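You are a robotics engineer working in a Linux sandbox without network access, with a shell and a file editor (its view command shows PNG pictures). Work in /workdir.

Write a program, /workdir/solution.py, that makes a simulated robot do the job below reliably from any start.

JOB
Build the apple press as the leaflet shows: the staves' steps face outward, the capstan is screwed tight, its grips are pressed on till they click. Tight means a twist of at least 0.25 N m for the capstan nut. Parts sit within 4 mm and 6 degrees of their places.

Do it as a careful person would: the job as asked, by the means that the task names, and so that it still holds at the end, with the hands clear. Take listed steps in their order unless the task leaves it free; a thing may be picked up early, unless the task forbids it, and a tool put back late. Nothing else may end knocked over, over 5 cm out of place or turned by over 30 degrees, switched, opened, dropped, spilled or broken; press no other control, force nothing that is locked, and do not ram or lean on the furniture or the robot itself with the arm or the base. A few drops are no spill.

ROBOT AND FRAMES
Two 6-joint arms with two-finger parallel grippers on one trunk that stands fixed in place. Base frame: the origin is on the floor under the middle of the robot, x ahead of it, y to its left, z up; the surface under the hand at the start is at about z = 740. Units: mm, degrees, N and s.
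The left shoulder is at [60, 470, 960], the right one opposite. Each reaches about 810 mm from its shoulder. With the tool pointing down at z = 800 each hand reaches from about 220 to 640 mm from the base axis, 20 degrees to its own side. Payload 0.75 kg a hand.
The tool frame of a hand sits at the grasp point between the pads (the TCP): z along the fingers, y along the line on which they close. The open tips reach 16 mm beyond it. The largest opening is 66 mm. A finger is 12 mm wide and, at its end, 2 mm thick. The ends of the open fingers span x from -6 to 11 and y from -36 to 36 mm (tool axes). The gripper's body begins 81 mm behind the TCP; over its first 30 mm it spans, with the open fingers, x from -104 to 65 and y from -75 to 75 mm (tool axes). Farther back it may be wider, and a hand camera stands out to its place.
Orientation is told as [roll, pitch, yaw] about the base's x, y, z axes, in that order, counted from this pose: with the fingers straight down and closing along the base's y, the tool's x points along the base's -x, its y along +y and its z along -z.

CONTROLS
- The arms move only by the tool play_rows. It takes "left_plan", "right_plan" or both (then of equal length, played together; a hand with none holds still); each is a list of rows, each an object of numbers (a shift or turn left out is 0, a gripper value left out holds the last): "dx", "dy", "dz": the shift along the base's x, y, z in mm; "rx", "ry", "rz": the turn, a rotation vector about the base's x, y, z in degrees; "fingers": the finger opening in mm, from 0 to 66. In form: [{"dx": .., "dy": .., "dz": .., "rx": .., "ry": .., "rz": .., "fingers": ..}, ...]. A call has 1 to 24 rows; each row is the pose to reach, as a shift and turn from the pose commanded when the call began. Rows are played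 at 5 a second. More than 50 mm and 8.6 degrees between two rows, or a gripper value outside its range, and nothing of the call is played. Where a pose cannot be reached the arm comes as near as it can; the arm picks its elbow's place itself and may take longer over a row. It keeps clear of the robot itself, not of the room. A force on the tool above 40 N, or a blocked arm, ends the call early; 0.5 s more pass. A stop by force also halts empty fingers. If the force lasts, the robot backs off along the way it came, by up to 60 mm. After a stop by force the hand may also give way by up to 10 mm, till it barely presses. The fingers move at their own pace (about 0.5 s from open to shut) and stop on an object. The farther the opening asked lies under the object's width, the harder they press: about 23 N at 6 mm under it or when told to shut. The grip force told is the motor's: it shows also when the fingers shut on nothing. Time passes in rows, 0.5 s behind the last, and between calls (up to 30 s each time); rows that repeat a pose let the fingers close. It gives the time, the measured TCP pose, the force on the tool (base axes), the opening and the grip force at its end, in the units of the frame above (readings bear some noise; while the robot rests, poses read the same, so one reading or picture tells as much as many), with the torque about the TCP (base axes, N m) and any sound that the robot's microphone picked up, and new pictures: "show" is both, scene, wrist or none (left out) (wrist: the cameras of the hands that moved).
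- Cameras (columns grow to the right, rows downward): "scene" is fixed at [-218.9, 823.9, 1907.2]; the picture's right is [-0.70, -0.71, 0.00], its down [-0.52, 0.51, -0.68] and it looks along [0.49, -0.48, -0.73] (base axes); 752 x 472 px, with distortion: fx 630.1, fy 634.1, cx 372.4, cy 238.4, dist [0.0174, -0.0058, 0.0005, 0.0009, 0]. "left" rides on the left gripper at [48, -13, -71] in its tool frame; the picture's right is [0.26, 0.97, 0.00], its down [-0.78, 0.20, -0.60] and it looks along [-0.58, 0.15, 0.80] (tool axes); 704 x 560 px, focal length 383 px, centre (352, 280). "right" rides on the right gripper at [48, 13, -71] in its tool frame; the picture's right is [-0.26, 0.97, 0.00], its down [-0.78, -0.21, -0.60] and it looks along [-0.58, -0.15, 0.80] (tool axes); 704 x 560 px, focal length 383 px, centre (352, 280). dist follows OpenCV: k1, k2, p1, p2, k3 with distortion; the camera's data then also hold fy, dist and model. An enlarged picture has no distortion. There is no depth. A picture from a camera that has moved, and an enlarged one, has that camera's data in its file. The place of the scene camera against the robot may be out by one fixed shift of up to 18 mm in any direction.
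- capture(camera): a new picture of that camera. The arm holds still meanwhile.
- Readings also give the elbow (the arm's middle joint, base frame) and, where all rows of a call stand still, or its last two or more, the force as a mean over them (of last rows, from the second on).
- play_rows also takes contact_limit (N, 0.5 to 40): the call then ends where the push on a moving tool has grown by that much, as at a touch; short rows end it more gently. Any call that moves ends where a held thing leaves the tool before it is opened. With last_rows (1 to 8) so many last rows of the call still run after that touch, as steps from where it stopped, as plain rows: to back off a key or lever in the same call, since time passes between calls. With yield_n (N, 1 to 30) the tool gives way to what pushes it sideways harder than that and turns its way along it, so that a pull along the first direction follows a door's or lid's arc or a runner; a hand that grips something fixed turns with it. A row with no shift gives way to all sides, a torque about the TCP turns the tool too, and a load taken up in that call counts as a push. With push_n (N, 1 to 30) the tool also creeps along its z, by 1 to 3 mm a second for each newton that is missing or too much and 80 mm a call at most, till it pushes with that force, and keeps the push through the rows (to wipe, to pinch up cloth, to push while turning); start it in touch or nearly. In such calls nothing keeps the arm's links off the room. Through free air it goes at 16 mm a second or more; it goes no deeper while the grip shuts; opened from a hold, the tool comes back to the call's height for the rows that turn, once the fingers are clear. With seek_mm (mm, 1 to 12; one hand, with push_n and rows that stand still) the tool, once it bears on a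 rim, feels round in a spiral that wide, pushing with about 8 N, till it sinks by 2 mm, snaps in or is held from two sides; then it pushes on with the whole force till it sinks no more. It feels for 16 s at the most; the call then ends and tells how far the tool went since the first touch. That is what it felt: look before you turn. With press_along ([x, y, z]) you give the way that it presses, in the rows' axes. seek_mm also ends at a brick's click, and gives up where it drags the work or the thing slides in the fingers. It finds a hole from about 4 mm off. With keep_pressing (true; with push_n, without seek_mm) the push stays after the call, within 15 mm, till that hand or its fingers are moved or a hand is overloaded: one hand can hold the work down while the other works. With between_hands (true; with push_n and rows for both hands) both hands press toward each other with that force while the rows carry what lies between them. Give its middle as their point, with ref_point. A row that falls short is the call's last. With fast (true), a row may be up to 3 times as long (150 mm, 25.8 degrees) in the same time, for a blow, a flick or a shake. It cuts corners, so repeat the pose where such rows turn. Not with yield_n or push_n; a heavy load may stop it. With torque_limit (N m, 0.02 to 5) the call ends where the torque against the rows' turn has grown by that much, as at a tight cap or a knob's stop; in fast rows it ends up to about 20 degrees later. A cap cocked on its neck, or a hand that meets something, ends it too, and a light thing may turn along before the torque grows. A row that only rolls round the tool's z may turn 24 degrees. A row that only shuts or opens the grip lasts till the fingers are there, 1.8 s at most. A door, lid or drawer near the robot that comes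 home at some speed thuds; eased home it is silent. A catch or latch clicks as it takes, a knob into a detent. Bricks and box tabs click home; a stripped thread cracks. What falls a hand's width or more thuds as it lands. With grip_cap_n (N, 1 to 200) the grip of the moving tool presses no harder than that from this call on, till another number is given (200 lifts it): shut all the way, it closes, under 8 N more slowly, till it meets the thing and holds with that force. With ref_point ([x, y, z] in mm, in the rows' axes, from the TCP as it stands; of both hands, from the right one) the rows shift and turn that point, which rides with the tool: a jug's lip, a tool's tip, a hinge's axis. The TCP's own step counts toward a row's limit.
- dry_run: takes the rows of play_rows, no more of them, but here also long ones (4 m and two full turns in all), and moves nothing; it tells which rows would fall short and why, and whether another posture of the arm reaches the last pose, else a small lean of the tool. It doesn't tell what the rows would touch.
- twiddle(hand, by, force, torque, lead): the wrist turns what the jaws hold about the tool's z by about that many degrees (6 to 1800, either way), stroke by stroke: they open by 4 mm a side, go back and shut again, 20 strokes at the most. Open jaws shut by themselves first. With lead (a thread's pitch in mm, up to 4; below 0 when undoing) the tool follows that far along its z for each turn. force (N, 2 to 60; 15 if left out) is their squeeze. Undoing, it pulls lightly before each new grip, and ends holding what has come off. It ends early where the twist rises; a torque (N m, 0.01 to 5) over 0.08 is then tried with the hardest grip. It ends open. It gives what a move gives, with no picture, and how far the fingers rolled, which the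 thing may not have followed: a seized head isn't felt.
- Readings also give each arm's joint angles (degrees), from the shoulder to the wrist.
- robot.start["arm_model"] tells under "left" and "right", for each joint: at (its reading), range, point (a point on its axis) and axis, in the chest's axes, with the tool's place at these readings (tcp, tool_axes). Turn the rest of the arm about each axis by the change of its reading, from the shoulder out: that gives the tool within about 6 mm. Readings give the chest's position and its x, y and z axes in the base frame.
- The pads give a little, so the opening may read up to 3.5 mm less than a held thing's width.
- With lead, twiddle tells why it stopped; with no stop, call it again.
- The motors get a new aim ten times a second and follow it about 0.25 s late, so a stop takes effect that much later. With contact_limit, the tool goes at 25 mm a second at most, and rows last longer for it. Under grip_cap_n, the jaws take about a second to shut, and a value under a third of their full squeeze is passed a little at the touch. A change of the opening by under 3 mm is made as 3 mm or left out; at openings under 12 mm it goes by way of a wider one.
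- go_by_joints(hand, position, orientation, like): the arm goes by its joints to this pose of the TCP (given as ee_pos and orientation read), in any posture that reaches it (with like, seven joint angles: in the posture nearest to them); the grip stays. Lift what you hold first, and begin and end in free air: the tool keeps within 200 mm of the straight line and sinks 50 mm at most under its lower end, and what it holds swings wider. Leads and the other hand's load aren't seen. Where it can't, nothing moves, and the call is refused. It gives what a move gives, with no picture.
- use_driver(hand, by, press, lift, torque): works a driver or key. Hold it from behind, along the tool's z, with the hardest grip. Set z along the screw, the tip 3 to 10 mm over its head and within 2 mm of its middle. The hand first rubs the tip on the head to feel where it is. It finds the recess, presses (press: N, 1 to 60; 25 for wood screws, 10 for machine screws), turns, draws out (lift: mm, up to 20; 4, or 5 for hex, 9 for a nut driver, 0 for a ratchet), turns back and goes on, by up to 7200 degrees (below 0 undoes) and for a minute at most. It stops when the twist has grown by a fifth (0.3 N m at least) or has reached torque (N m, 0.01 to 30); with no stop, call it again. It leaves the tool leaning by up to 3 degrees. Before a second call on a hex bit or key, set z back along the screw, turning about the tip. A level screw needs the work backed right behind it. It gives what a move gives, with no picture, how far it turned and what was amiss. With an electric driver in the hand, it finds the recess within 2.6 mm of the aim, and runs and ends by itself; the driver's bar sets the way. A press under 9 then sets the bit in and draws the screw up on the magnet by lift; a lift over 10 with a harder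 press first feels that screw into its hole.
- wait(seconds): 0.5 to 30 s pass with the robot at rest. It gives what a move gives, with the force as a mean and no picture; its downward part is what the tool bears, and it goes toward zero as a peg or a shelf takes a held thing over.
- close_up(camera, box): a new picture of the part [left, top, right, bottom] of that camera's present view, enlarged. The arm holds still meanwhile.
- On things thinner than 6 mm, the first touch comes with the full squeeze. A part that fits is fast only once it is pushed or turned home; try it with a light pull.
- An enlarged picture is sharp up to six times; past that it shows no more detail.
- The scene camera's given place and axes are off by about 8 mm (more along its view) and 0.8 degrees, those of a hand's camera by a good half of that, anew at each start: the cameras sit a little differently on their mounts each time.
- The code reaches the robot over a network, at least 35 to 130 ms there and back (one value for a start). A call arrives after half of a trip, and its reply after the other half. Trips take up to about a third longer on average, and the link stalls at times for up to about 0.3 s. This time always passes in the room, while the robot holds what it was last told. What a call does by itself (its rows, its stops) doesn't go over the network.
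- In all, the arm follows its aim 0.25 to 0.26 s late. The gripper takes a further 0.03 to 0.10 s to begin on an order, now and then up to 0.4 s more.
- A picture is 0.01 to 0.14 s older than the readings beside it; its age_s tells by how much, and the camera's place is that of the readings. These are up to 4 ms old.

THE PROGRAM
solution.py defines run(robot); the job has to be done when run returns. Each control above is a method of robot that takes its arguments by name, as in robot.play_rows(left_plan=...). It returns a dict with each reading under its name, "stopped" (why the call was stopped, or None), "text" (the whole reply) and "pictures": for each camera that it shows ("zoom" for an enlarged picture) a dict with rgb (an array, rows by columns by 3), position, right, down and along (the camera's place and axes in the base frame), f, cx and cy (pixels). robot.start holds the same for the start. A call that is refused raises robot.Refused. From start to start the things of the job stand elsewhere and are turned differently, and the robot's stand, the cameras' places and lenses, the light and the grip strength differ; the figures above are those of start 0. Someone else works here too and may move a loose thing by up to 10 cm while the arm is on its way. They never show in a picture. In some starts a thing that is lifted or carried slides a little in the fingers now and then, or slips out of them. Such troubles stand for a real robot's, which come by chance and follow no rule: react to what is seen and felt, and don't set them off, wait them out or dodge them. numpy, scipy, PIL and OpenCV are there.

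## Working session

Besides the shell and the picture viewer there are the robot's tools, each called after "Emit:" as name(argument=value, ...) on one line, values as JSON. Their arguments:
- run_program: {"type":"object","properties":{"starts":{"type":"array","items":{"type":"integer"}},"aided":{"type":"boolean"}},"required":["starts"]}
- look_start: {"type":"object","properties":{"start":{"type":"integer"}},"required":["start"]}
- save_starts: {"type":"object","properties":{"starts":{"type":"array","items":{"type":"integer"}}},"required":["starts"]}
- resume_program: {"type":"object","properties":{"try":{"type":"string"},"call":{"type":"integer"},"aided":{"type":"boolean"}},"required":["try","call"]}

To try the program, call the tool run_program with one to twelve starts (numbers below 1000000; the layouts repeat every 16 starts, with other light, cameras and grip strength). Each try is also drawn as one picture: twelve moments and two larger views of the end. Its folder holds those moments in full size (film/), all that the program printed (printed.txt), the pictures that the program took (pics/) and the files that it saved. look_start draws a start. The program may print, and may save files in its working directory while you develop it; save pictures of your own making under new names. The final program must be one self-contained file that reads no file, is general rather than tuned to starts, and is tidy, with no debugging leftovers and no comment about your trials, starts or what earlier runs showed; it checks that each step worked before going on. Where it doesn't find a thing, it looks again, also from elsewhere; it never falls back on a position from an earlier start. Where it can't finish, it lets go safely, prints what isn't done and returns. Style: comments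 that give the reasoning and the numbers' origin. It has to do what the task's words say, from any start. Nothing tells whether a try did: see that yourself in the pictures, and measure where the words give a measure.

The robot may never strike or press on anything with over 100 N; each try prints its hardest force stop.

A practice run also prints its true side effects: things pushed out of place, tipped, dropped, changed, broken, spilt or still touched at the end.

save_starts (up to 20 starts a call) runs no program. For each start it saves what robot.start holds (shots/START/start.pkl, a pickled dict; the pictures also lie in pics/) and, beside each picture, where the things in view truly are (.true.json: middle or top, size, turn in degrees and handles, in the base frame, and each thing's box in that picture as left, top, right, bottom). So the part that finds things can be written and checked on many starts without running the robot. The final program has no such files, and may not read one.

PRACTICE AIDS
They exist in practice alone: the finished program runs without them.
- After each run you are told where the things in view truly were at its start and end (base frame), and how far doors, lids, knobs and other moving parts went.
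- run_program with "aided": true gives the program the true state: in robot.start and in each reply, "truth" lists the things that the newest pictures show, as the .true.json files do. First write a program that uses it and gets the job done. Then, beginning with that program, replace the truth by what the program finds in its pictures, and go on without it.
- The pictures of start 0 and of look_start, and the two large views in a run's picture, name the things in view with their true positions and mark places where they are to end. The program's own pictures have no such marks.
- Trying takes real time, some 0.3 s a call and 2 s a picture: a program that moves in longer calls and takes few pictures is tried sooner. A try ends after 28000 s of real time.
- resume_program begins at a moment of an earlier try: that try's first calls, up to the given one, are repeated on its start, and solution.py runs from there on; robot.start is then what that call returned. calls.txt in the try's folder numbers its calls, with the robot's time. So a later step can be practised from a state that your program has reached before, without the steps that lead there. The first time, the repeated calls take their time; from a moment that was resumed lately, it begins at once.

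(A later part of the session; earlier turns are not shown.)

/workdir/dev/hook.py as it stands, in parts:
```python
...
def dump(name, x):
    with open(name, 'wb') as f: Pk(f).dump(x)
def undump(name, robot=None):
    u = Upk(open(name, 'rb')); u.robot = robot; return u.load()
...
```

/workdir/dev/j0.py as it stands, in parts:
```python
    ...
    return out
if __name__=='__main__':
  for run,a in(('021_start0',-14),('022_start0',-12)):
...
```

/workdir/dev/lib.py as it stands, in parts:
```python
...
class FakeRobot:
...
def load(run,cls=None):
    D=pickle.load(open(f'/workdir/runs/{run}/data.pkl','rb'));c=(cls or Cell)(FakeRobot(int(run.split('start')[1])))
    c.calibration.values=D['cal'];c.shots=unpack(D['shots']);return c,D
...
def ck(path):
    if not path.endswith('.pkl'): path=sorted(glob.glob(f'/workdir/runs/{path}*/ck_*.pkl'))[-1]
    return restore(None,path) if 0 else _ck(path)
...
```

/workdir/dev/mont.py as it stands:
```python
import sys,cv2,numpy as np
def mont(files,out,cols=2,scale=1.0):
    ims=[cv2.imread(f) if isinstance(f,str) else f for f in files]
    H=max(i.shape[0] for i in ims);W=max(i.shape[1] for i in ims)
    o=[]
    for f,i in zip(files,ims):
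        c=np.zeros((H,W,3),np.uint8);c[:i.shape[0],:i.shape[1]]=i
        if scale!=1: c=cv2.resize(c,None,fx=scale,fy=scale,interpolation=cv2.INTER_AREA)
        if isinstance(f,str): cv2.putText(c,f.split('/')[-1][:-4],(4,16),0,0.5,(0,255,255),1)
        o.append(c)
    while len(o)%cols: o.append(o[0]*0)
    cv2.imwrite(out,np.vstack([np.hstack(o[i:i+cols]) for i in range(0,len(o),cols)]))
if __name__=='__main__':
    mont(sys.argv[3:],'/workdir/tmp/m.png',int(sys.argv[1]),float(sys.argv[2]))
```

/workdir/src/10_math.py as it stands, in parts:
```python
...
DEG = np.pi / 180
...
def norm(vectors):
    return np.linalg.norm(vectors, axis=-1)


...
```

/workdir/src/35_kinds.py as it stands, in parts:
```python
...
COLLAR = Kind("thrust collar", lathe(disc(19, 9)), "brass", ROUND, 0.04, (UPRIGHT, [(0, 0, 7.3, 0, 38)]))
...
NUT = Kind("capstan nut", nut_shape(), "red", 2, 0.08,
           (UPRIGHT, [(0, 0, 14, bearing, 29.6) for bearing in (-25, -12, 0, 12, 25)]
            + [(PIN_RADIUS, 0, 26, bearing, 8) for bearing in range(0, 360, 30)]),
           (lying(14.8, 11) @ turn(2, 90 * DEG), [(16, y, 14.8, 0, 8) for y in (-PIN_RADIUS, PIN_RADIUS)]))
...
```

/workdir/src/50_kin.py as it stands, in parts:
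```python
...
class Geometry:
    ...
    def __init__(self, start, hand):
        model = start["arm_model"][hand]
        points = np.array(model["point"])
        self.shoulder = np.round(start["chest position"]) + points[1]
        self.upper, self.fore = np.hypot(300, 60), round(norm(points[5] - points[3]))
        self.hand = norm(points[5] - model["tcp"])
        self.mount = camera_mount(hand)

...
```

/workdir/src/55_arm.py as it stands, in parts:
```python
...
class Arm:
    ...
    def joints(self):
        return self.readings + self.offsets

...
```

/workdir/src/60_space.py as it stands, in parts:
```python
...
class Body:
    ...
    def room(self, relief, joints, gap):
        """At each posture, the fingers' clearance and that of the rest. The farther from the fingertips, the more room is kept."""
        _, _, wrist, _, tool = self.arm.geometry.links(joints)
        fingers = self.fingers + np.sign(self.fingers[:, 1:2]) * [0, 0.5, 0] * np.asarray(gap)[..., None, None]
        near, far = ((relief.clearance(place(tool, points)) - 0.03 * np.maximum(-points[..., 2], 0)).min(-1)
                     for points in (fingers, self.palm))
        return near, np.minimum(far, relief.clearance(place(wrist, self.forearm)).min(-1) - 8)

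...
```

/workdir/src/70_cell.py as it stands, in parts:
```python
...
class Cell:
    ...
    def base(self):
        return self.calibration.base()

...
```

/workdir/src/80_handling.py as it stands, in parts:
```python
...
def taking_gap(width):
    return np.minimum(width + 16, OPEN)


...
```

Emit:
run_program(starts=[24,25,26,27,28,29,30,31,32,33,34,35], aided=true)

```text
start 24: the simulator could not run this start; take another

start 25: the program ran to its end; ended at 1073 s after 421 calls; force stops 0; side effects: none; picture: runs/037_start25/film.png
truly, at the start (base frame, mm): strainer plate middle [455.0, 15.0, 747.0], turned -7.0 degrees; pressing board middle [439.0, -134.0, 754.0], turned -88.0 degrees; spacer block middle [392.0, 141.0, 753.0], turned 124.0 degrees; spacer block middle [640.0, -328.0, 753.0], turned 13.0 degrees; thrust collar middle [334.0, -172.0, 744.0], turned 130.0 degrees; stave middle [346.0, 490.0, 798.0], turned -90.0 degrees; stave middle [346.0, 410.0, 798.0], turned -90.0 degrees; stave middle [392.0, 490.0, 798.0], turned -90.0 degrees; stave middle [392.0, 410.0, 798.0], turned -90.0 degrees; stave middle [438.0, 490.0, 798.0], turned -90.0 degrees; stave middle [438.0, 410.0, 798.0], turned -90.0 degrees; stave middle [484.0, 490.0, 798.0], turned -90.0 degrees; stave middle [484.0, 410.0, 798.0], turned -90.0 degrees; basket hoop middle [692.0, 503.0, 748.0], turned -8.0 degrees; capstan nut middle [670.0, 83.0, 757.0], turned 86.0 degrees; capstan grip middle [653.0, -215.0, 753.0], turned -35.0 degrees
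truly, at the end (base frame, mm): strainer plate middle [535.0, 200.0, 799.0], turned -97.0 degrees; pressing board middle [534.0, 200.0, 820.0], turned 17.0 degrees; spacer block middle [535.0, 200.0, 847.0], turned 93.0 degrees; spacer block middle [536.0, 200.0, 873.0], turned 180.0 degrees; thrust collar middle [534.0, 200.0, 890.0], turned 114.0 degrees; stave middle [488.0, 153.0, 844.0], turned -45.0 degrees; stave middle [469.0, 200.0, 845.0], turned -90.0 degrees; stave middle [581.0, 153.0, 844.0], turned 45.0 degrees; stave middle [488.0, 247.0, 844.0], turned -135.0 degrees; stave middle [535.0, 266.0, 844.0], turned 180.0 degrees; stave middle [601.0, 200.0, 844.0], turned 90.0 degrees; stave middle [535.0, 134.0, 844.0], turned 0.0 degrees; stave middle [582.0, 246.0, 844.0], turned 135.0 degrees; basket hoop middle [535.0, 200.0, 889.0], turned -45.0 degrees; capstan nut middle [670.0, 83.0, 757.0], turned 86.0 degrees; capstan grip middle [653.0, -215.0, 753.0], turned -35.0 degrees
7] gap 3.6
     fit refit basket hoop 0.68/181 [-0.3 -0.  -0.5] [ 0.1 -0.1 -0. ]
     refit True [-0.3 -0.  88.5] yaw -0.0 [-0.1 -0.1]
checkpoint 419 
== #419 t=1056 cpu=125 put the capstan nut on
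Giving up: no grasp brings the capstan nut to its place. Not done: put the capstan nut on; screw the capstan nut tight; press grip 1 on; press grip 2 on; try the nut again
                                                                                                                                                                                                                                                                                                                                                                                                                                                                                                                                                                                                                                                                                                                                                                                                                                                                                                                                                                                                                                                                                                                                                                                                                                                                                                                                                                                                                                                                                                                                                                                                                                                                                                                                                                                                                                                                                                                                                                                                                                                                                                                                                                                    
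END done 15 calls 421 cpu 133

start 26: the simulator could not run this start; take another

start 27: the program ran to its end; ended at 474 s after 154 calls; force stops 0; side effects: none; picture: runs/037_start27/film.png
truly, at the start (base frame, mm): strainer plate middle [351.0, -260.0, 747.0], turned 155.0 degrees; pressing board middle [722.0, -356.0, 754.0], turned 15.0 degrees; spacer block middle [317.0, 140.0, 753.0], turned -127.0 degrees; spacer block middle [358.0, -8.0, 753.0], turned -91.0 degrees; thrust collar middle [638.0, 48.0, 744.0], turned -61.0 degrees; stave middle [296.0, 390.0, 798.0], turned -90.0 degrees; stave middle [296.0, 310.0, 798.0], turned -90.0 degrees; stave middle [342.0, 390.0, 798.0], turned -90.0 degrees; stave middle [342.0, 310.0, 798.0], turned -90.0 degrees; stave middle [388.0, 390.0, 798.0], turned -90.0 degrees; stave middle [388.0, 310.0, 798.0], turned -90.0 degrees; stave middle [434.0, 390.0, 798.0], turned -90.0 degrees; stave middle [434.0, 310.0, 798.0], turned -90.0 degrees; basket hoop middle [691.0, 357.0, 748.0], turned -126.0 degrees; capstan nut middle [562.0, -90.0, 757.0], turned 166.0 degrees; capstan grip middle [485.0, -346.0, 753.0], turned 137.0 degrees
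truly, at the end (base frame, mm): strainer plate middle [485.0, 99.0, 799.0], turned 63.0 degrees; pressing board middle [485.0, 100.0, 820.0], turned 43.0 degrees; spacer block middle [486.0, 100.0, 873.0], turned -172.0 degrees; spacer block middle [484.0, 100.0, 847.0], turned -137.0 degrees; thrust collar middle [638.0, 48.0, 744.0], turned -61.0 degrees; stave middle [296.0, 390.0, 798.0], turned -90.0 degrees; stave middle [296.0, 310.0, 798.0], turned -90.0 degrees; stave middle [342.0, 390.0, 798.0], turned -90.0 degrees; stave middle [342.0, 310.0, 798.0], turned -90.0 degrees; stave middle [388.0, 390.0, 798.0], turned -90.0 degrees; stave middle [388.0, 310.0, 798.0], turned -90.0 degrees; basket hoop middle [691.0, 357.0, 748.0], turned -126.0 degrees; capstan nut middle [562.0, -90.0, 757.0], turned 166.0 degrees; capstan grip middle [485.0, -346.0, 753.0], turned 137.0 degrees; capstan grip middle [574.0, -216.0, 753.0], turned -82.0 degrees
put the thrust collar on the spindle; stand stave 1 in a slot; stand stave 2 in a slot; stand stave 3 in a slot; stand stave 4 in a slot; stand stave 5 in a slot; stand stave 6 in a slot; stand stave 7 in a slot; stand stave 8 in a slot; put the hoop on the staves; put the capstan nut on; screw the capstan nut tight; press grip 1 on; press grip 2 on; try the nut again
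                                                                                                                                                                                                                                                                                                                                                                                                                                                                                                                                                                                                                                                                                                                                                                                                                                                                                                                                                                                                                                                                                                                                                                                                                                                                                                                                                                                                                                                                                                                                                                                                                                                                                                                                                                                                                                                                                                                                                                                                                                                                                                                                                                                    
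END done 5 calls 154 cpu 88

start 28: the simulator could not run this start; take another

start 29: the simulator could not run this start; take another

start 30: the program did not end by itself; ended at 180 s after 60 calls; force stops 0; side effects: none; picture: runs/037_start30/film.png
truly, at the start (base frame, mm): strainer plate middle [388.0, 7.0, 747.0], turned 131.0 degrees; pressing board middle [318.0, -261.0, 754.0], turned 171.0 degrees; spacer block middle [672.0, -298.0, 753.0], turned -118.0 degrees; spacer block middle [546.0, -229.0, 753.0], turned 161.0 degrees; thrust collar middle [522.0, -56.0, 744.0], turned 62.0 degrees; stave middle [296.0, 440.0, 798.0], turned -90.0 degrees; stave middle [296.0, 360.0, 798.0], turned -90.0 degrees; stave middle [342.0, 440.0, 798.0], turned -90.0 degrees; stave middle [342.0, 360.0, 798.0], turned -90.0 degrees; stave middle [388.0, 440.0, 798.0], turned -90.0 degrees; stave middle [388.0, 360.0, 798.0], turned -90.0 degrees; stave middle [434.0, 440.0, 798.0], turned -90.0 degrees; stave middle [434.0, 360.0, 798.0], turned -90.0 degrees; basket hoop middle [584.0, 423.0, 748.0], turned -180.0 degrees; capstan nut middle [655.0, -84.0, 757.0], turned 56.0 degrees; capstan grip middle [501.0, 30.0, 753.0], turned -150.0 degrees
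truly, at the end (base frame, mm): strainer plate middle [388.0, 7.0, 747.0], turned 131.0 degrees; spacer block middle [672.0, -298.0, 753.0], turned -118.0 degrees; spacer block middle [546.0, -229.0, 753.0], turned 161.0 degrees; thrust collar middle [522.0, -56.0, 744.0], turned 62.0 degrees; stave middle [296.0, 440.0, 798.0], turned -90.0 degrees; stave middle [296.0, 360.0, 798.0], turned -90.0 degrees; stave middle [342.0, 440.0, 798.0], turned -90.0 degrees; stave middle [342.0, 360.0, 798.0], turned -90.0 degrees; stave middle [388.0, 440.0, 798.0], turned -90.0 degrees; stave middle [388.0, 360.0, 798.0], turned -90.0 degrees; stave middle [434.0, 440.0, 798.0], turned -90.0 degrees; stave middle [434.0, 360.0, 798.0], turned -90.0 degrees; basket hoop middle [584.0, 423.0, 748.0], turned -180.0 degrees; capstan nut middle [655.0, -84.0, 757.0], turned 56.0 degrees; capstan grip middle [383.0, -107.0, 753.0], turned -127.0 degrees; leaflet middle [816.0, 221.0, 873.0], turned -96.0 degrees
== #0 t=0 cpu=1 look over the table
     found stave rack 0.74/1490 [365. 400. 740.] [-0. -0.  1.]
     found pressing board 0.81/344 [ 318. -261.  739.] [ 0. -0.  1.]
     found pressing board 0.84/347 [ 317. -260.  737.] [ 0. -0.  1.]
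     found strainer plate 0.78/221 [389.   8. 739.] [-0. -0.  1.]
     found basket hoop 0.74/490 [584. 424. 739.] [ 0. -0.  1.]
     found capstan nut 0.76/347 [654. -83. 739.] [-0.  0.  1.]

start 31: the simulator could not run this start; take another

start 32: the program ran to its end; ended at 1342 s after 461 calls; force stops 0; side effects: none; picture: runs/037_start32/film.png
truly, at the start (base frame, mm): strainer plate middle [298.0, 220.0, 747.0], turned 135.0 degrees; pressing board middle [392.0, -161.0, 754.0], turned -76.0 degrees; spacer block middle [314.0, 22.0, 753.0], turned 87.0 degrees; spacer block middle [560.0, -266.0, 753.0], turned 31.0 degrees; thrust collar middle [512.0, -105.0, 744.0], turned 137.0 degrees; stave middle [296.0, 440.0, 798.0], turned -90.0 degrees; stave middle [296.0, 360.0, 798.0], turned -90.0 degrees; stave middle [342.0, 440.0, 798.0], turned -90.0 degrees; stave middle [342.0, 360.0, 798.0], turned -90.0 degrees; stave middle [388.0, 440.0, 798.0], turned -90.0 degrees; stave middle [388.0, 360.0, 798.0], turned -90.0 degrees; stave middle [434.0, 440.0, 798.0], turned -90.0 degrees; stave middle [434.0, 360.0, 798.0], turned -90.0 degrees; basket hoop middle [533.0, 467.0, 748.0], turned -173.0 degrees; capstan nut middle [591.0, 20.0, 757.0], turned -89.0 degrees; capstan grip middle [379.0, -309.0, 753.0], turned 144.0 degrees
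truly, at the end (base frame, mm): pressing board middle [484.0, 151.0, 820.0], turned -124.0 degrees; spacer block middle [484.0, 150.0, 847.0], turned 26.0 degrees; spacer block middle [485.0, 151.0, 873.0], turned -103.0 degrees; thrust collar middle [484.0, 150.0, 890.0], turned -13.0 degrees; stave middle [485.0, 84.0, 844.0], turned 0.0 degrees; stave middle [306.0, 359.0, 798.0], turned -90.0 degrees; stave middle [419.0, 150.0, 844.0], turned -90.0 degrees; stave middle [532.0, 104.0, 844.0], turned 45.0 degrees; stave middle [485.0, 216.0, 844.0], turned -180.0 degrees; stave middle [438.0, 196.0, 844.0], turned -135.0 degrees; stave middle [532.0, 196.0, 844.0], turned 135.0 degrees; stave middle [551.0, 150.0, 844.0], turned 90.0 degrees; basket hoop middle [533.0, 467.0, 748.0], turned -173.0 degrees; capstan grip middle [379.0, -309.0, 753.0], turned 144.0 degrees; capstan grip middle [457.0, -21.0, 753.0], turned 179.0 degrees
585.0, 18.0, 739.0]), ('capstan grip', [431.0, -23.0, 752.0]), ('capstan grip', [356.0, -301.0, 751.0]), ('stave', [238.0, 365.0, 759.0])] missing {}
Giving up: no grasp brings the stave to its place. Not done: stand stave 8 in a slot; put the hoop on the staves; put the capstan nut on; screw the capstan nut tight; press grip 1 on; press grip 2 on; try the nut again
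                                                                                                                                                                                                                                                                                                                                                                                                                                                                                                                                                                                                                                                                                                                                                                                                                                                                                                                                                                                                                                                                                                                                                                                                                                                                                                                                                                                                                                                                                                                                                                                                                                                                                                                                                                                                                                                                                                                                                                                                                                                                                                                                                                                    
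END done 13 calls 461 cpu 125

start 33: the program did not end by itself; ended at 197 s after 66 calls; force stops 0; side effects: none; picture: runs/037_start33/film.png
truly, at the start (base frame, mm): strainer plate middle [353.0, -217.0, 747.0], turned -139.0 degrees; pressing board middle [347.0, -362.0, 754.0], turned -173.0 degrees; spacer block middle [305.0, 79.0, 753.0], turned -66.0 degrees; spacer block middle [489.0, -124.0, 753.0], turned 9.0 degrees; thrust collar middle [634.0, -80.0, 744.0], turned -45.0 degrees; stave middle [296.0, 340.0, 798.0], turned -90.0 degrees; stave middle [296.0, 260.0, 798.0], turned -90.0 degrees; stave middle [342.0, 340.0, 798.0], turned -90.0 degrees; stave middle [342.0, 260.0, 798.0], turned -90.0 degrees; stave middle [388.0, 340.0, 798.0], turned -90.0 degrees; stave middle [388.0, 260.0, 798.0], turned -90.0 degrees; stave middle [434.0, 340.0, 798.0], turned -90.0 degrees; stave middle [434.0, 260.0, 798.0], turned -90.0 degrees; basket hoop middle [591.0, 371.0, 748.0], turned 53.0 degrees; capstan nut middle [590.0, -417.0, 757.0], turned -87.0 degrees; capstan grip middle [553.0, -298.0, 753.0], turned 17.0 degrees
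truly, at the end (base frame, mm): strainer plate middle [353.0, -217.0, 747.0], turned -139.0 degrees; pressing board middle [347.0, -362.0, 754.0], turned -173.0 degrees; spacer block middle [305.0, 79.0, 753.0], turned -66.0 degrees; spacer block middle [489.0, -124.0, 753.0], turned 9.0 degrees; thrust collar middle [634.0, -80.0, 744.0], turned -45.0 degrees; stave middle [296.0, 340.0, 798.0], turned -90.0 degrees; stave middle [296.0, 260.0, 798.0], turned -90.0 degrees; stave middle [342.0, 340.0, 798.0], turned -90.0 degrees; stave middle [342.0, 260.0, 798.0], turned -90.0 degrees; stave middle [388.0, 340.0, 798.0], turned -90.0 degrees; stave middle [388.0, 260.0, 798.0], turned -90.0 degrees; stave middle [434.0, 340.0, 798.0], turned -90.0 degrees; stave middle [434.0, 260.0, 798.0], turned -90.0 degrees; basket hoop middle [591.0, 371.0, 748.0], turned 53.0 degrees; capstan nut middle [590.0, -417.0, 757.0], turned -87.0 degrees; capstan grip middle [553.0, -298.0, 753.0], turned 17.0 degrees
== #0 t=0 cpu=1 look over the table
     found stave rack 0.71/1254 [363. 304. 740.] [-0.  0.  1.]
     found pressing board 0.80/303 [ 351. -358.  739.] [-0. -0.  1.]
     found pressing board 0.80/308 [ 351. -358.  739.] [-0.  0.  1.]
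     found strainer plate 0.87/250 [ 355. -212.  735.] [0. 0. 1.]
     found basket hoop 0.75/516 [588. 378. 740.] [-0. -0.  1.]
     found capstan nut 0.72/355 [ 593. -411.  739.] [-0. -0.  1.]
     found spacer block 0.81/194 [ 491. -119.  740.] [0. 0. 1.]
     found spacer block 0.78/211 [305.  83. 740.] [-0. -0.  1.]

start 34: the program ran to its end; ended at 1568 s after 487 calls; force stops 0; side effects: none; picture: runs/037_start34/film.png
truly, at the start (base frame, mm): strainer plate middle [327.0, 128.0, 747.0], turned -10.0 degrees; pressing board middle [323.0, -232.0, 754.0], turned 100.0 degrees; spacer block middle [320.0, -95.0, 753.0], turned -161.0 degrees; spacer block middle [448.0, -190.0, 753.0], turned 59.0 degrees; thrust collar middle [421.0, -99.0, 744.0], turned 17.0 degrees; stave middle [296.0, 340.0, 798.0], turned -90.0 degrees; stave middle [296.0, 260.0, 798.0], turned -90.0 degrees; stave middle [342.0, 340.0, 798.0], turned -90.0 degrees; stave middle [342.0, 260.0, 798.0], turned -90.0 degrees; stave middle [388.0, 340.0, 798.0], turned -90.0 degrees; stave middle [388.0, 260.0, 798.0], turned -90.0 degrees; stave middle [434.0, 340.0, 798.0], turned -90.0 degrees; stave middle [434.0, 260.0, 798.0], turned -90.0 degrees; basket hoop middle [588.0, 376.0, 748.0], turned 15.0 degrees; capstan nut middle [577.0, -206.0, 757.0], turned -75.0 degrees; capstan grip middle [319.0, -333.0, 753.0], turned 12.0 degrees
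truly, at the end (base frame, mm): strainer plate middle [485.0, 51.0, 799.0], turned -130.0 degrees; pressing board middle [485.0, 49.0, 820.0], turned -36.0 degrees; spacer block middle [428.0, -98.0, 762.0], turned 141.0 degrees; spacer block middle [484.0, 50.0, 847.0], turned -1.0 degrees; thrust collar middle [421.0, -99.0, 744.0], turned 17.0 degrees; stave middle [296.0, 340.0, 798.0], turned -90.0 degrees; stave middle [296.0, 260.0, 798.0], turned -90.0 degrees; stave middle [342.0, 340.0, 798.0], turned -90.0 degrees; stave middle [342.0, 260.0, 798.0], turned -90.0 degrees; stave middle [388.0, 340.0, 798.0], turned -90.0 degrees; stave middle [388.0, 260.0, 798.0], turned -90.0 degrees; stave middle [434.0, 340.0, 798.0], turned -90.0 degrees; stave middle [434.0, 260.0, 798.0], turned -90.0 degrees; basket hoop middle [588.0, 376.0, 748.0], turned 15.0 degrees; capstan nut middle [577.0, -206.0, 757.0], turned -75.0 degrees; capstan grip middle [662.0, -115.0, 753.0], turned -29.0 degrees
ut the thrust collar on the spindle; stand stave 1 in a slot; stand stave 2 in a slot; stand stave 3 in a slot; stand stave 4 in a slot; stand stave 5 in a slot; stand stave 6 in a slot; stand stave 7 in a slot; stand stave 8 in a slot; put the hoop on the staves; put the capstan nut on; screw the capstan nut tight; press grip 1 on; press grip 2 on; try the nut again
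                                                                                                                                                                                                                                                                                                                                                                                                                                                                                                                                                                                                                                                                                                                                                                                                                                                                                                                                                                                                                                                                                                                                                                                                                                                                                                                                                                                                                                                                                                                                                                                                                                                                                                                                                                                                                                                                                                                                                                                                                                                                                                                                                                                    
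END done 4 calls 487 cpu 154

start 35: the simulator could not run this start; take another
```

```bash
cd /workdir; free -m; dmesg 2>/dev/null | tail -5; cat /sys/fs/cgroup/memory.max /sys/fs/cgroup/memory.peak /sys/fs/cgroup/memory.events 2>/dev/null; ls -d runs/037*; tail -c 300 runs/037_start30/printed.txt; echo; ls -la --time-style=full-iso runs/037_start*/printed.txt; df -h /workdir | tail -1
```

```text
               total        used        free      shared  buff/cache   available
Mem:            3984         253        3824          13          61        3730
Swap:              0           0           0
runs/037_start24
runs/037_start25
runs/037_start26
runs/037_start27
runs/037_start28
runs/037_start29
runs/037_start30
runs/037_start31
runs/037_start32
runs/037_start33
runs/037_start34
runs/037_start35
/344 [ 318. -261.  739.] [ 0. -0.  1.]
     found pressing board 0.84/347 [ 317. -260.  737.] [ 0. -0.  1.]
     found strainer plate 0.78/221 [389.   8. 739.] [-0. -0.  1.]
     found basket hoop 0.74/490 [584. 424. 739.] [ 0. -0.  1.]
     found capstan nut 0.76/347 [654. -83. 739.] [-0.  0.  1.]

-rw-r--r-- 1 agent agent   300 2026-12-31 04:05:52.616480163 +0000 runs/037_start24/printed.txt
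-rw-r--r-- 1 agent agent 13676 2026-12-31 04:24:11.156520314 +0000 runs/037_start25/printed.txt
-rw-r--r-- 1 agent agent   494 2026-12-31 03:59:15.024465631 +0000 runs/037_start26/printed.txt
-rw-r--r-- 1 agent agent  6408 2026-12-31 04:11:57.592493502 +0000 runs/037_start27/printed.txt
-rw-r--r-- 1 agent agent   234 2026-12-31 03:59:15.696465656 +0000 runs/037_start28/printed.txt
-rw-r--r-- 1 agent agent   432 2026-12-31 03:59:20.596465835 +0000 runs/037_start29/printed.txt
-rw-r--r-- 1 agent agent   429 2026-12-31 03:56:49.856460325 +0000 runs/037_start30/printed.txt
-rw-r--r-- 1 agent agent   231 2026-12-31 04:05:53.628480200 +0000 runs/037_start31/printed.txt
-rw-r--r-- 1 agent agent 16699 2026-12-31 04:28:42.672530237 +0000 runs/037_start32/printed.txt
-rw-r--r-- 1 agent agent   560 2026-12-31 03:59:03.404465206 +0000 runs/037_start33/printed.txt
-rw-r--r-- 1 agent agent  9866 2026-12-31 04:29:37.344532235 +0000 runs/037_start34/printed.txt
-rw-r--r-- 1 agent agent   360 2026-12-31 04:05:57.980480359 +0000 runs/037_start35/printed.txt
/dev/vda        252G  3.2G   78G   4% /
```

```bash
cd /workdir; cat > dev/sm <<'E'
#!/bin/bash
# summary of a run: troubles and relays only
for d in "$@"; do echo "#### $d"; grep -v '^ *$' /workdir/runs/$d/printed.txt | grep -vE '^ +(fit|refit|found|settle|push) |^checkpoint [0-9]+ $|taken gap| down \[|plan .* final' | awk '/^==/{h=$0; next} {if(h!=""){print h; h=""} print}' | cut -c1-${W:-170} | head -${N:-40}; done
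E
chmod +x dev/sm; dev/sm 037_start25 037_start27 037_start32 037_start34
```

```text
#### 037_start25
== #0 t=0 cpu=1 look over the table
    observe changed [('pressing board', [439.0, -135.0, 739.0]), ('strainer plate', [457.0, 13.0, 738.0]), ('basket hoop', [696.0, 499.0, 740.0]), ('capstan nut', [672.0,
== #144 t=407 cpu=82 put the spacer block on the spindle
  #144 plan spacer block right RELAY 2.8 w 52 at [ 636. -330.  739.] lean 20/20
== #323 t=828 cpu=105 stand stave 6 in a slot
things round the stave aren't where they were
    RECOVER
checkpoint 326 trouble
    observe changed [('basket hoop', [696.0, 499.0, 740.0]), ('capstan nut', [672.0, 81.0, 739.0]), ('capstan grip', [668.0, -231.0, 752.0]), ('capstan grip', [579.0, 67.
== #419 t=1056 cpu=125 put the capstan nut on
Giving up: no grasp brings the capstan nut to its place. Not done: put the capstan nut on; screw the capstan nut tight; press grip 1 on; press grip 2 on; try the nut agai
END done 15 calls 421 cpu 133
#### 037_start27
== #0 t=0 cpu=1 look over the table
    observe changed [('pressing board', [715.0, -359.0, 740.0]), ('strainer plate', [346.0, -263.0, 736.0]), ('basket hoop', [686.0, 355.0, 738.0]), ('capstan nut', [556.
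== #152 t=463 cpu=86 put the thrust collar on the spindle
Giving up: no grasp brings the thrust collar to its place. Not done: put the thrust collar on the spindle; stand stave 1 in a slot; stand stave 2 in a slot; stand stave 3
END done 5 calls 154 cpu 88
#### 037_start32
== #0 t=0 cpu=1 look over the table
    observe changed [('pressing board', [387.0, -164.0, 739.0]), ('strainer plate', [295.0, 218.0, 737.0]), ('basket hoop', [532.0, 464.0, 738.0]), ('capstan nut', [585.0
== #128 t=461 cpu=71 put the spacer block on the spindle
  #128 plan spacer block right RELAY 2.7 w 52 at [ 552. -269.  740.] lean 10/10
== #169 t=578 cpu=76 put the thrust collar on the spindle
  #169 plan thrust collar right RELAY 4.7 w 38 at [ 506. -107.  739.] lean 0/0
== #391 t=1150 cpu=105 stand stave 8 in a slot
  #400 play_rows stopped in row 6 (left hand): the held thing left the tool; the commanded pose is now the measured one []
the left arm was stopped: stopped in row 6 (left hand): the held thing left the tool; the commanded pose is now the measured one
    RECOVER
checkpoint 400 trouble
    observe changed [('basket hoop', [532.0, 464.0, 738.0]), ('capstan nut', [585.0, 18.0, 739.0]), ('capstan grip', [431.0, -23.0, 752.0]), ('capstan grip', [356.0, -301
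the left fingers closed to 10 mm, not 7
    RECOVER
checkpoint 422 trouble
the left fingers closed to 10 mm, not 7
    RECOVER
checkpoint 431 trouble
the left fingers closed to 10 mm, not 7
    RECOVER
checkpoint 440 trouble
  #449 play_rows stopped in row 6 (left hand): the held thing left the tool; the commanded pose is now the measured one []
the left arm was stopped: stopped in row 6 (left hand): the held thing left the tool; the commanded pose is now the measured one
    RECOVER
checkpoint 449 trouble
    observe changed [('basket hoop', [532.0, 464.0, 738.0]), ('capstan nut', [585.0, 18.0, 739.0]), ('capstan grip', [431.0, -23.0, 752.0]), ('capstan grip', [356.0, -301
Giving up: no grasp brings the stave to its place. Not done: stand stave 8 in a slot; put the hoop on the staves; put the capstan nut on; screw the capstan nut tight; pre
END done 13 calls 461 cpu 125
#### 037_start34
== #0 t=0 cpu=1 look over the table
    observe changed [('pressing board', [325.0, -235.0, 740.0]), ('strainer plate', [330.0, 125.0, 736.0]), ('basket hoop', [594.0, 369.0, 740.0]), ('capstan nut', [579.0
== #117 t=362 cpu=75 put the spacer block on the spindle
  #130 play_rows stopped in row 14 (left hand): the held thing left the tool; the commanded pose is now the measured one []
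the left arm was stopped: stopped in row 14 (left hand): the held thing left the tool; the commanded pose is now the measured one
    RECOVER
checkpoint 130 trouble
    observe changed [('basket hoop', [594.0, 369.0, 740.0]), ('capstan nut', [579.0, -211.0, 740.0]), ('spacer block', [451.0, -193.0, 739.0]), ('thrust collar', [424.0, 
things round the spacer block aren't where they were
    RECOVER
checkpoint 211 trouble
    observe changed [('capstan nut', [579.0, -211.0, 740.0]), ('spacer block', [451.0, -193.0, 739.0]), ('thrust collar', [424.0, -103.0, 739.0]), ('capstan grip', [682.0
things round the spacer block aren't where they were
    RECOVER
checkpoint 292 trouble
    observe changed [('capstan nut', [579.0, -211.0, 740.0]), ('spacer block', [451.0, -193.0, 739.0]), ('thrust collar', [424.0, -103.0, 739.0]), ('capstan grip', [682.0
== #390 t=1244 cpu=138 put the spacer block on the spindle
    observe changed [('capstan nut', [579.0, -211.0, 740.0]), ('thrust collar', [424.0, -103.0, 739.0]), ('capstan grip', [682.0, -130.0, 752.0]), ('capstan grip', [340.0
Giving up: the spacer block isn't to be found. Not done: put the spacer block on the spindle; put the thrust collar on the spindle; stand stave 1 in a slot; stand stave 2
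END done 4 calls 487 cpu 154
```

```bash
cd /workdir; cat > /tmp/a.py <<'E'
from lib import *
for run in ('035_start5','035_start8','037_start32','037_start34'):
    L=undump(f'/workdir/runs/{run}/log.pkl')
    for i,l in enumerate(L):
        if l['r'].get('stopped') and 'left the tool' in l['r']['stopped']:
            h='left' if 'left_plan' in l['kw'] else 'right'
            print(run,l['n'],l['r']['stopped'][:22],l['r'].get('heard'))
            for m in L[i-2:i+1]: print('   ',m['n'],m['name'],len(m['kw'].get(h+'_plan',[])),m['r'].get('time'),m['r'].get(h+'_ee_pos'),m['r'].get(h+'_finger_gap'))
L=undump('/workdir/runs/037_start32/log.pkl')
for l in L:
    if l['n']>390 and l['name']=='capture':
        t=[t for t in l['r'].get('truth',[]) if t['name']=='stave' and t['centre'][0]<400]
        if t: print(l['n'],[(x['centre'],x['yaw'],x['tilt']) for x in t],end='; ')
print(); print(t and t[0])
E
dev/x /tmp/a.py; ls shots/0 shots/0/pics; grep -A22 'checkpoint 400' runs/037_start32/printed.txt | cut -c1-150
```

```text
035_start5 214 stopped in row 8 (left None
    212 play_rows 5 553.8 [470.6, 394.9, 843.9] 56.1
    213 play_rows 5 555.4 [470.6, 395.0, 843.9] 38.8
    214 play_rows 10 557.9 [470.1, 395.1, 879.8] 0.0
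035_start8 706 stopped in row 15 (lef None
    704 play_rows 5 1734.4 [467.8, 371.3, 763.6] 3.5
    705 play_rows 10 1737.0 [466.8, 370.5, 795.7] 3.5
    706 play_rows 24 1741.4 [487.5, 260.6, 858.9] 0.0
037_start32 400 stopped in row 6 (left None
    398 play_rows 7 1170.9 [297.1, 358.0, 855.7] 22.6
    399 play_rows 5 1172.7 [297.1, 358.1, 855.7] 5.8
    400 play_rows 10 1175.2 [296.8, 358.5, 880.1] 0.0
037_start32 449 stopped in row 6 (left None
    447 play_rows 7 1293.4 [296.9, 354.7, 852.3] 22.8
    448 play_rows 5 1295.3 [296.9, 354.7, 852.4] 5.8
    449 play_rows 10 1297.7 [296.9, 354.6, 879.6] 0.0
037_start34 130 stopped in row 14 (lef None
    128 play_rows 5 397.4 [317.3, -90.6, 758.7] 48.4
    129 play_rows 10 400.2 [318.0, -90.2, 790.5] 48.4
    130 play_rows 24 404.3 [454.5, -31.3, 951.3] 0.0
391 [([296.0, 360.0, 798.0], -90.0, 0)]; 394 [([296.0, 360.0, 798.0], -90.0, 0)]; 396 [([296.0, 360.0, 798.0], -90.0, 0)]; 405 [([296.0, 358.0, 798.0], -92.0, 0)]; 407 [([296.0, 358.0, 798.0], -92.0, 0)]; 409 [([296.0, 358.0, 798.0], -92.0, 0)]; 412 [([296.0, 358.0, 798.0], -92.0, 0)]; 416 [([296.0, 358.0, 798.0], -92.0, 0)]; 418 [([296.0, 358.0, 798.0], -92.0, 0)]; 425 [([296.0, 358.0, 798.0], -92.0, 0)]; 427 [([296.0, 358.0, 798.0], -92.0, 0)]; 434 [([296.0, 358.0, 798.0], -91.0, 0)]; 436 [([296.0, 358.0, 798.0], -91.0, 0)]; 443 [([296.0, 358.0, 798.0], -92.0, 0)]; 445 [([296.0, 358.0, 798.0], -92.0, 0)]; 454 [([306.0, 359.0, 798.0], -90.0, 12)]; 457 [([306.0, 359.0, 798.0], -90.0, 12)]; 460 [([306.0, 359.0, 798.0], -90.0, 12)]; 
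{'name': 'stave', 'centre': [306.0, 359.0, 798.0], 'size': [40.0, 11.0, 105.0], 'yaw': -90.0, 'tilt': 12, 'foot_top_z': [746.0, 851.0]}
shots/0:
pics
start.pkl

shots/0/pics:
000_left.json
000_left.png
000_left.true.json
000_right.json
000_right.png
000_right.true.json
000_scene.json
000_scene.png
000_scene.true.json
checkpoint 400 trouble
     fit <genexpr> stave 0.80/167 [ 1.2 -7.5  0.8] [ 0.1  0.  -1. ]
     fit <genexpr> stave 0.70/165 [ 1.6 -4.4 -0.1] [ 0.  -0.  -1.2]
     fit <genexpr> stave 0.61/87 [-6.2  1.4 -0.1] [ -0.1   0.1 -15.3]
     fit <genexpr> stave 0.61/69 [1.7 1.5 0.1] [ -0.    0.  -13.7]
     fit <genexpr> stave 0.40/126 [ 4.5  0.8 -0.1] [-0.  0. -8.]
     fit <genexpr> stave 0.43/171 [  9.8 -13.5   0.3] [0.2 0.2 2.3]
     fit <genexpr> stave 0.43/80 [-5.5  0.1 -0.1] [-0.  -0.  -0.1]
     fit <genexpr> stave 0.58/113 [-5.6  0.1  0.1] [-0.   0.2 -0.1]
    observe changed [('basket hoop', [532.0, 464.0, 738.0]), ('capstan nut', [585.0, 18.0, 739.0]), ('capstan grip', [431.0, -23.0, 752.0]), ('capstan
  #412 plan stave left final 1.8 w 7 at [293. 355. 739.] lean 0/0
     fit <genexpr> stave 0.63/117 [0.9 1.  0.7] [-0.1  0.2 -1.7]
     fit <genexpr> stave 0.51/95 [-0.8  5.6 -0.7] [-0.2  0.  -0.6]
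     fit approach stave 0.64/112 [-0.1  0.1  0.4] [-0.  -0.1  0.2]
the left fingers closed to 10 mm, not 7
    RECOVER
checkpoint 422 trouble
  #423 plan stave left final 1.6 w 7 at [294. 356. 740.] lean 0/0
     fit <genexpr> stave 0.68/129 [-0.3  0.   0.6] [0.  0.  0.1]
     fit <genexpr> stave 0.48/104 [-1.6  5.8 -0.3] [-0.2  0.  -0.6]
     fit approach stave 0.67/153 [-0.3 -0.2  1.2] [ 0.  -0.   0.2]
the left fingers closed to 10 mm, not 7
    RECOVER
```

```bash
cd /workdir; grep -v '^ *$' runs/037_start34/printed.txt | sed -n '/checkpoint 130/,/checkpoint 390/p' | sed "s/np.float64//g; s/\.0\b//g" | cut -c1-330 | head -40; echo; grep -v '^ *$' runs/037_start25/printed.txt | sed -n '/#323/,/#335/p' | sed "s/\.0\b//g" | cut -c1-260 | head -12;  grep -m1 'observe changed' runs/037_start25/printed.txt | sed "s/\.0\b//g" | cut -c150-450
```

```text
checkpoint 130 trouble
     fit <genexpr> spacer block 0.70/191 [-1.2 -1.1  1.1] [-0. -0. -0.]
     fit <genexpr> spacer block 0.75/191 [ 1.5 -1.3  0.8] [-0.  0. -0.]
     fit <genexpr> spacer block 0.73/207 [-1.4 -1.   1.3] [ 0.   0.1 -0. ]
     fit <genexpr> spacer block 0.43/176 [ 1.8 -2.7 -0.6] [ 0.  -0.   0.3]
     fit <genexpr> spacer block 0.42/175 [ 1.5 -2.6 -0.6] [-0.  -0.  -0.8]
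     fit <genexpr> spacer block 0.80/193 [-0.2  0.7  0.5] [0. 0. 0.]
  #206 plan spacer block right final 1.1 w 52 at [ 451. -194.  740.] lean 40/40
     fit <genexpr> spacer block 0.82/178 [-0.2  1.  -0.4] [ 0.1 -0.  -0. ]
    observe changed [('basket hoop', [594, 369, 740]), ('capstan nut', [579, -211, 740]), ('spacer block', [451, -193, 739]), ('thrust collar', [424, -103, 739]), ('capstan grip', [682, -130, 752]), ('capstan grip', [340, -331, 751])] missing {'spacer block': 1, 'stave': 1}
things round the spacer block aren't where they were
    RECOVER
checkpoint 211 trouble
     fit <genexpr> spacer block 0.71/188 [-1.3  3.3  0.9] [ 0.  -0.1 -0. ]
     fit <genexpr> spacer block 0.59/208 [-3.6  0.2  0.7] [-0.  0.  0.]
     fit <genexpr> spacer block 0.60/179 [0.9 0.7 0.6] [-0.  0. -0.]
     fit <genexpr> spacer block 0.74/183 [-0.4 -0.2  0.4] [-0.1  0.  -0. ]
  #287 plan spacer block right final 1 w 52 at [ 451. -193.  739.] lean 50/50
     fit <genexpr> spacer block 0.80/182 [-0.1 -0.1  0. ] [-0.  0. -0.]
    observe changed [('capstan nut', [579, -211, 740]), ('spacer block', [451, -193, 739]), ('thrust collar', [424, -103, 739]), ('capstan grip', [682, -130, 752]), ('capstan grip', [340, -331, 751])] missing {'basket hoop': 1, 'spacer block': 1, 'stave': 2}
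things round the spacer block aren't where they were
    RECOVER
checkpoint 292 trouble
     fit <genexpr> spacer block 0.73/205 [-2.5  0.6  0.5] [-0.   0.1  0. ]
     fit <genexpr> spacer block 0.80/193 [0.2 0.2 0.2] [ 0. -0.  0.]
     fit <genexpr> basket hoop 0.69/508 [-0.2  0.7 -0.4] [0.  0.1 3.7]
     fit <genexpr> spacer block 0.70/191 [-1.6 -0.4  0.6] [-0.  0.  0.]
     fit <genexpr> stave 0.47/93 [ 1.2 -0.9 -0.1] [-0.  -0.   1.7]
     fit <genexpr> stave 0.42/122 [ 0.2 -2.3 -0.1] [-0.  -0.   0.4]
     fit <genexpr> stave 0.51/182 [-17.3   0.3  -0. ] [-0.  -0.1  0.8]
     fit <genexpr> stave 0.53/146 [-15.8   0.3  -0. ] [-0.  -0.1  0.8]
    observe changed [('capstan nut', [579, -211, 740]), ('spacer block', [451, -193, 739]), ('thrust collar', [424, -103, 739]), ('capstan grip', [682, -130, 752]), ('capstan grip', [340, -331, 751]), ('basket hoop', [593, 372, 739]), ('stave', [247, 484, 760])] missing {'spacer block': 1, 'stave': 1}
     fit <genexpr> spacer block 0.78/201 [-2.   0.7  0.6] [-0.  0. -0.]
  #366 plan spacer block right final 0.7 w 52 at [ 451. -193.  739.] lean 40/40
     fit <genexpr> spacer block 0.70/202 [0.2 0.3 0.4] [ 0.  0. -0.]
     fit approach spacer block 0.64/181 [ 0.1 -0.4 -0.1] [ 0. -0. -0.]
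    #376 taken gap 49.1
     fit check_hold spacer block 0.70/175 [-0.  -0.6  0.9] [ 0.5  0.1 -0.1]
     fit sight_base base 0.65/199 [ 0.1 -0.1  0.2] [-0. -0. -0.]
    #387 down [-0.9  0.5  1.8] gap 49.1

== #323 t=828 cpu=105 stand stave 6 in a slot
  #323 plan stave left final 0.8 w 11 at [395. 407. 746.] lean 20/20
     fit <genexpr> stave 0.47/84 [0.  0.5 0.1] [ 0. -0. -0.]
things round the stave aren't where they were
    RECOVER
checkpoint 326 trouble
     fit <genexpr> stave 0.86/154 [-8.7 -0.5  2.5] [ 0.1 -0.2 10.2]
     fit <genexpr> stave 0.58/161 [-8.   0.2  2. ] [ 0.  -0.2 10.1]
     fit <genexpr> stave 0.53/191 [-11.6   1.6   0.1] [ -0.   -0.1 -13.3]
     fit <genexpr> stave 0.59/144 [10.3  3.6  0.9] [0.  0.3 0.2]
     fit <genexpr> stave 0.71/104 [17.5 11.   2.2] [-0.1  0.3  2.4]
    observe changed [('basket hoop', [696, 499, 740]), ('capstan nut', [672, 81, 739]), ('capstan grip', [668, -231, 752]), ('capstan grip', [579, 67, 752]), ('stave', [393, 406, 743])] missing {}
, 81, 739]), ('spacer block', [636, -330, 739]), ('spacer block', [394, 140, 740]), ('thrust collar', [335, -173, 740]), ('capstan grip', [668, -231, 752]), ('capstan grip', [579, 67, 752])] missing {}
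```

```bash
cd /workdir; cat > /tmp/a.py <<'E'
from lib import *
for run,kind in (('037_start25',NUT),('037_start27',COLLAR)):
    c=ck(run); part=[p for p in c.loose if p.kind is kind][0]; print(run,part.frame[:3,3],c.base[:3,3])
    for arm in c.arms.values():
        g,w,_=kind.grasps; T=(part.frame@kind.likes[:,None]@g).reshape(-1,4,4); w=np.tile(w,len(kind.likes))
        q=arm.geometry.joints(T); r=q-arm.offsets
        ok0=(abs(T[:,2,1])<.2)&(T[:,2,2]<.3)
        for name,lo in (('std',33),('ext',14)):
            L=arm.LOWEST.copy(); L[2]=lo*DEG
            ok=ok0&((r>L)&(r<arm.HIGHEST)).all(1)
            if not ok.any(): print(' ',arm.hand,name,'no ik'); continue
            f,rest=c.bodies[arm.hand].room(c.relief,q[ok],taking_gap(w[ok]))
            k=np.argsort(-np.minimum(f,rest))[:3]
            print(' ',arm.hand,name,ok.sum(),[(round(f[i],1),round(rest[i],1),int(np.arccos(-T[ok][i,2,2])/DEG),(r[ok][i]/DEG).round().astype(int).tolist()) for i in k].__repr__().replace('np.float64',''))
print(FakeRobot(0).start['arm_model']['left']['range'])
import json
for n in range(16):
    t=json.load(open(f'/workdir/shots/{n}/pics/000_scene.true.json')); t=t if isinstance(t,list) else t['things']
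    print(n,len(t),end='; ')
print([x for x in t if x['name'] in('leaflet','capstan nut')])
E
dev/x /tmp/a.py
```

```text
037_start25 [671.73  80.54 739.45] [536.89 197.31 792.46]
  left std 15 [((-75.7), (-108.7), 40, [-33, 65, 45, 31, 39, -45]), ((-72.8), (-108.8), 40, [-26, 62, 52, -11, 28, 19]), ((-77.3), (-110.8), 40, [-26, 61, 53, -11, 28, -161])]
  left ext 15 [((-75.7), (-108.7), 40, [-33, 65, 45, 31, 39, -45]), ((-72.8), (-108.8), 40, [-26, 62, 52, -11, 28, 19]), ((-77.3), (-110.8), 40, [-26, 61, 53, -11, 28, -161])]
  right std no ik
  right ext no ik
037_start27 [632.4   43.12 738.77] [481.    96.75 790.46]
  left std 4 [((-66.4), (-90.8), 69, [-35, 67, 66, -148, 24, 159]), ((-62.9), (-132.0), 69, [-35, 67, 66, -149, 24, -20]), ((-64.4), (-136.9), 69, [-41, 66, 66, 163, 23, -163])]
  left ext 4 [((-66.4), (-90.8), 69, [-35, 67, 66, -148, 24, 159]), ((-62.9), (-132.0), 69, [-35, 67, 66, -149, 24, -20]), ((-64.4), (-136.9), 69, [-41, 66, 66, 163, 23, -163])]
  right std no ik
  right ext no ik
[[-175.0, 175.0], [-104.0, 70.0], [0.0, 0.0], [2.0, 178.0], [-175.0, 175.0], [-105.0, 126.0], [-175.0, 175.0]]
0 16; 1 16; 2 16; 3 16; 4 16; 5 16; 6 16; 7 16; 8 16; 9 16; 10 16; 11 16; 12 16; 13 16; 14 16; 15 16; [{'name': 'capstan nut', 'centre': [584.0, -325.0, 757.0], 'size': [146.0, 29.0, 34.0], 'yaw': 117.0, 'tilt': 0, 'foot_top_z': [740.0, 774.0], 'box': [416, 160, 427, 192]}]
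```

```bash
cd /workdir; cat > dev/layouts.py <<'E'
from lib import *
import json
def layout(n):
    T=[]
    def add(ts):
        for t in ts:
            if not any(u['name']==t['name'] and norm(np.array(u['centre'])-t['centre'])<15 for u in T): T.append(t)
    for f in glob.glob(f'/workdir/shots/{n}/pics/*.true.json'):
        t=json.load(open(f)); add(t if isinstance(t,list) else t['things'])
    for d in glob.glob('/workdir/runs/03[5-7]_start*/log.pkl'):
        if int(d.split('start')[1].split('/')[0])%16==n:
            for l in undump(d)[:58]: add(l['r'].get('truth',[]))
    return T
if __name__=='__main__':
    L=[layout(n) for n in range(16)]; pickle.dump(L,open('/workdir/tmp/layouts.pkl','wb'))
    S=np.array([[60,470],[60,-470]])
    for n,T in enumerate(L):
        far=[(t['name'].split()[-1],t['centre'][:2],int(norm(S-t['centre'][:2]).min()),'LR'[norm(S-t['centre'][:2]).argmin()]) for t in T if t['name']!='leaflet' and norm(S-t['centre'][:2]).min()>660]
        st=np.mean([t['centre'] for t in T if t['name']=='stave'],0)
        print(n,len(T),'base',(st[:2]+[120,-250]).round(),str(far).replace('.0',''),[(t['centre'][:2],t['yaw'],t['size']) for t in T if t['name']=='leaflet' and n==0])
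E
dev/x layouts.py
```

```text
0 17 base [485. 150.] [('nut', [591, 20], 696, 'L')] []
1 17 base [485.  50.] [('collar', [634, -80], 693, 'R'), ('grip', [641, -153], 661, 'R')] []
2 16 base [485.  50.] [] []
3 17 base [485. 150.] [] []
4 17 base [485.  50.] [('block', [708, -304], 668, 'R')] []
5 16 base [535.   0.] [('hoop', [682, 227], 667, 'L')] []
6 16 base [485. -50.] [('grip', [722, -253], 696, 'R')] []
7 16 base [485. 150.] [('collar', [706, -302], 667, 'R'), ('nut', [576, 19], 685, 'L'), ('grip', [612, -78], 677, 'R')] []
8 16 base [ 535. -100.] [] []
9 16 base [535. 200.] [('nut', [670, 83], 722, 'L')] []
10 16 base [485. 150.] [('collar', [576, 11], 690, 'L')] []
11 17 base [485. 100.] [('board', [722, -356], 671, 'R'), ('collar', [638, 48], 715, 'L')] []
12 16 base [535.  50.] [('block', [668, 208], 662, 'L')] []
13 16 base [485. -50.] [('grip', [734, -320], 690, 'R')] []
14 16 base [485. 150.] [('nut', [655, -83], 709, 'R')] []
15 16 base [535. 100.] [('collar', [644, -51], 718, 'R')] []
```

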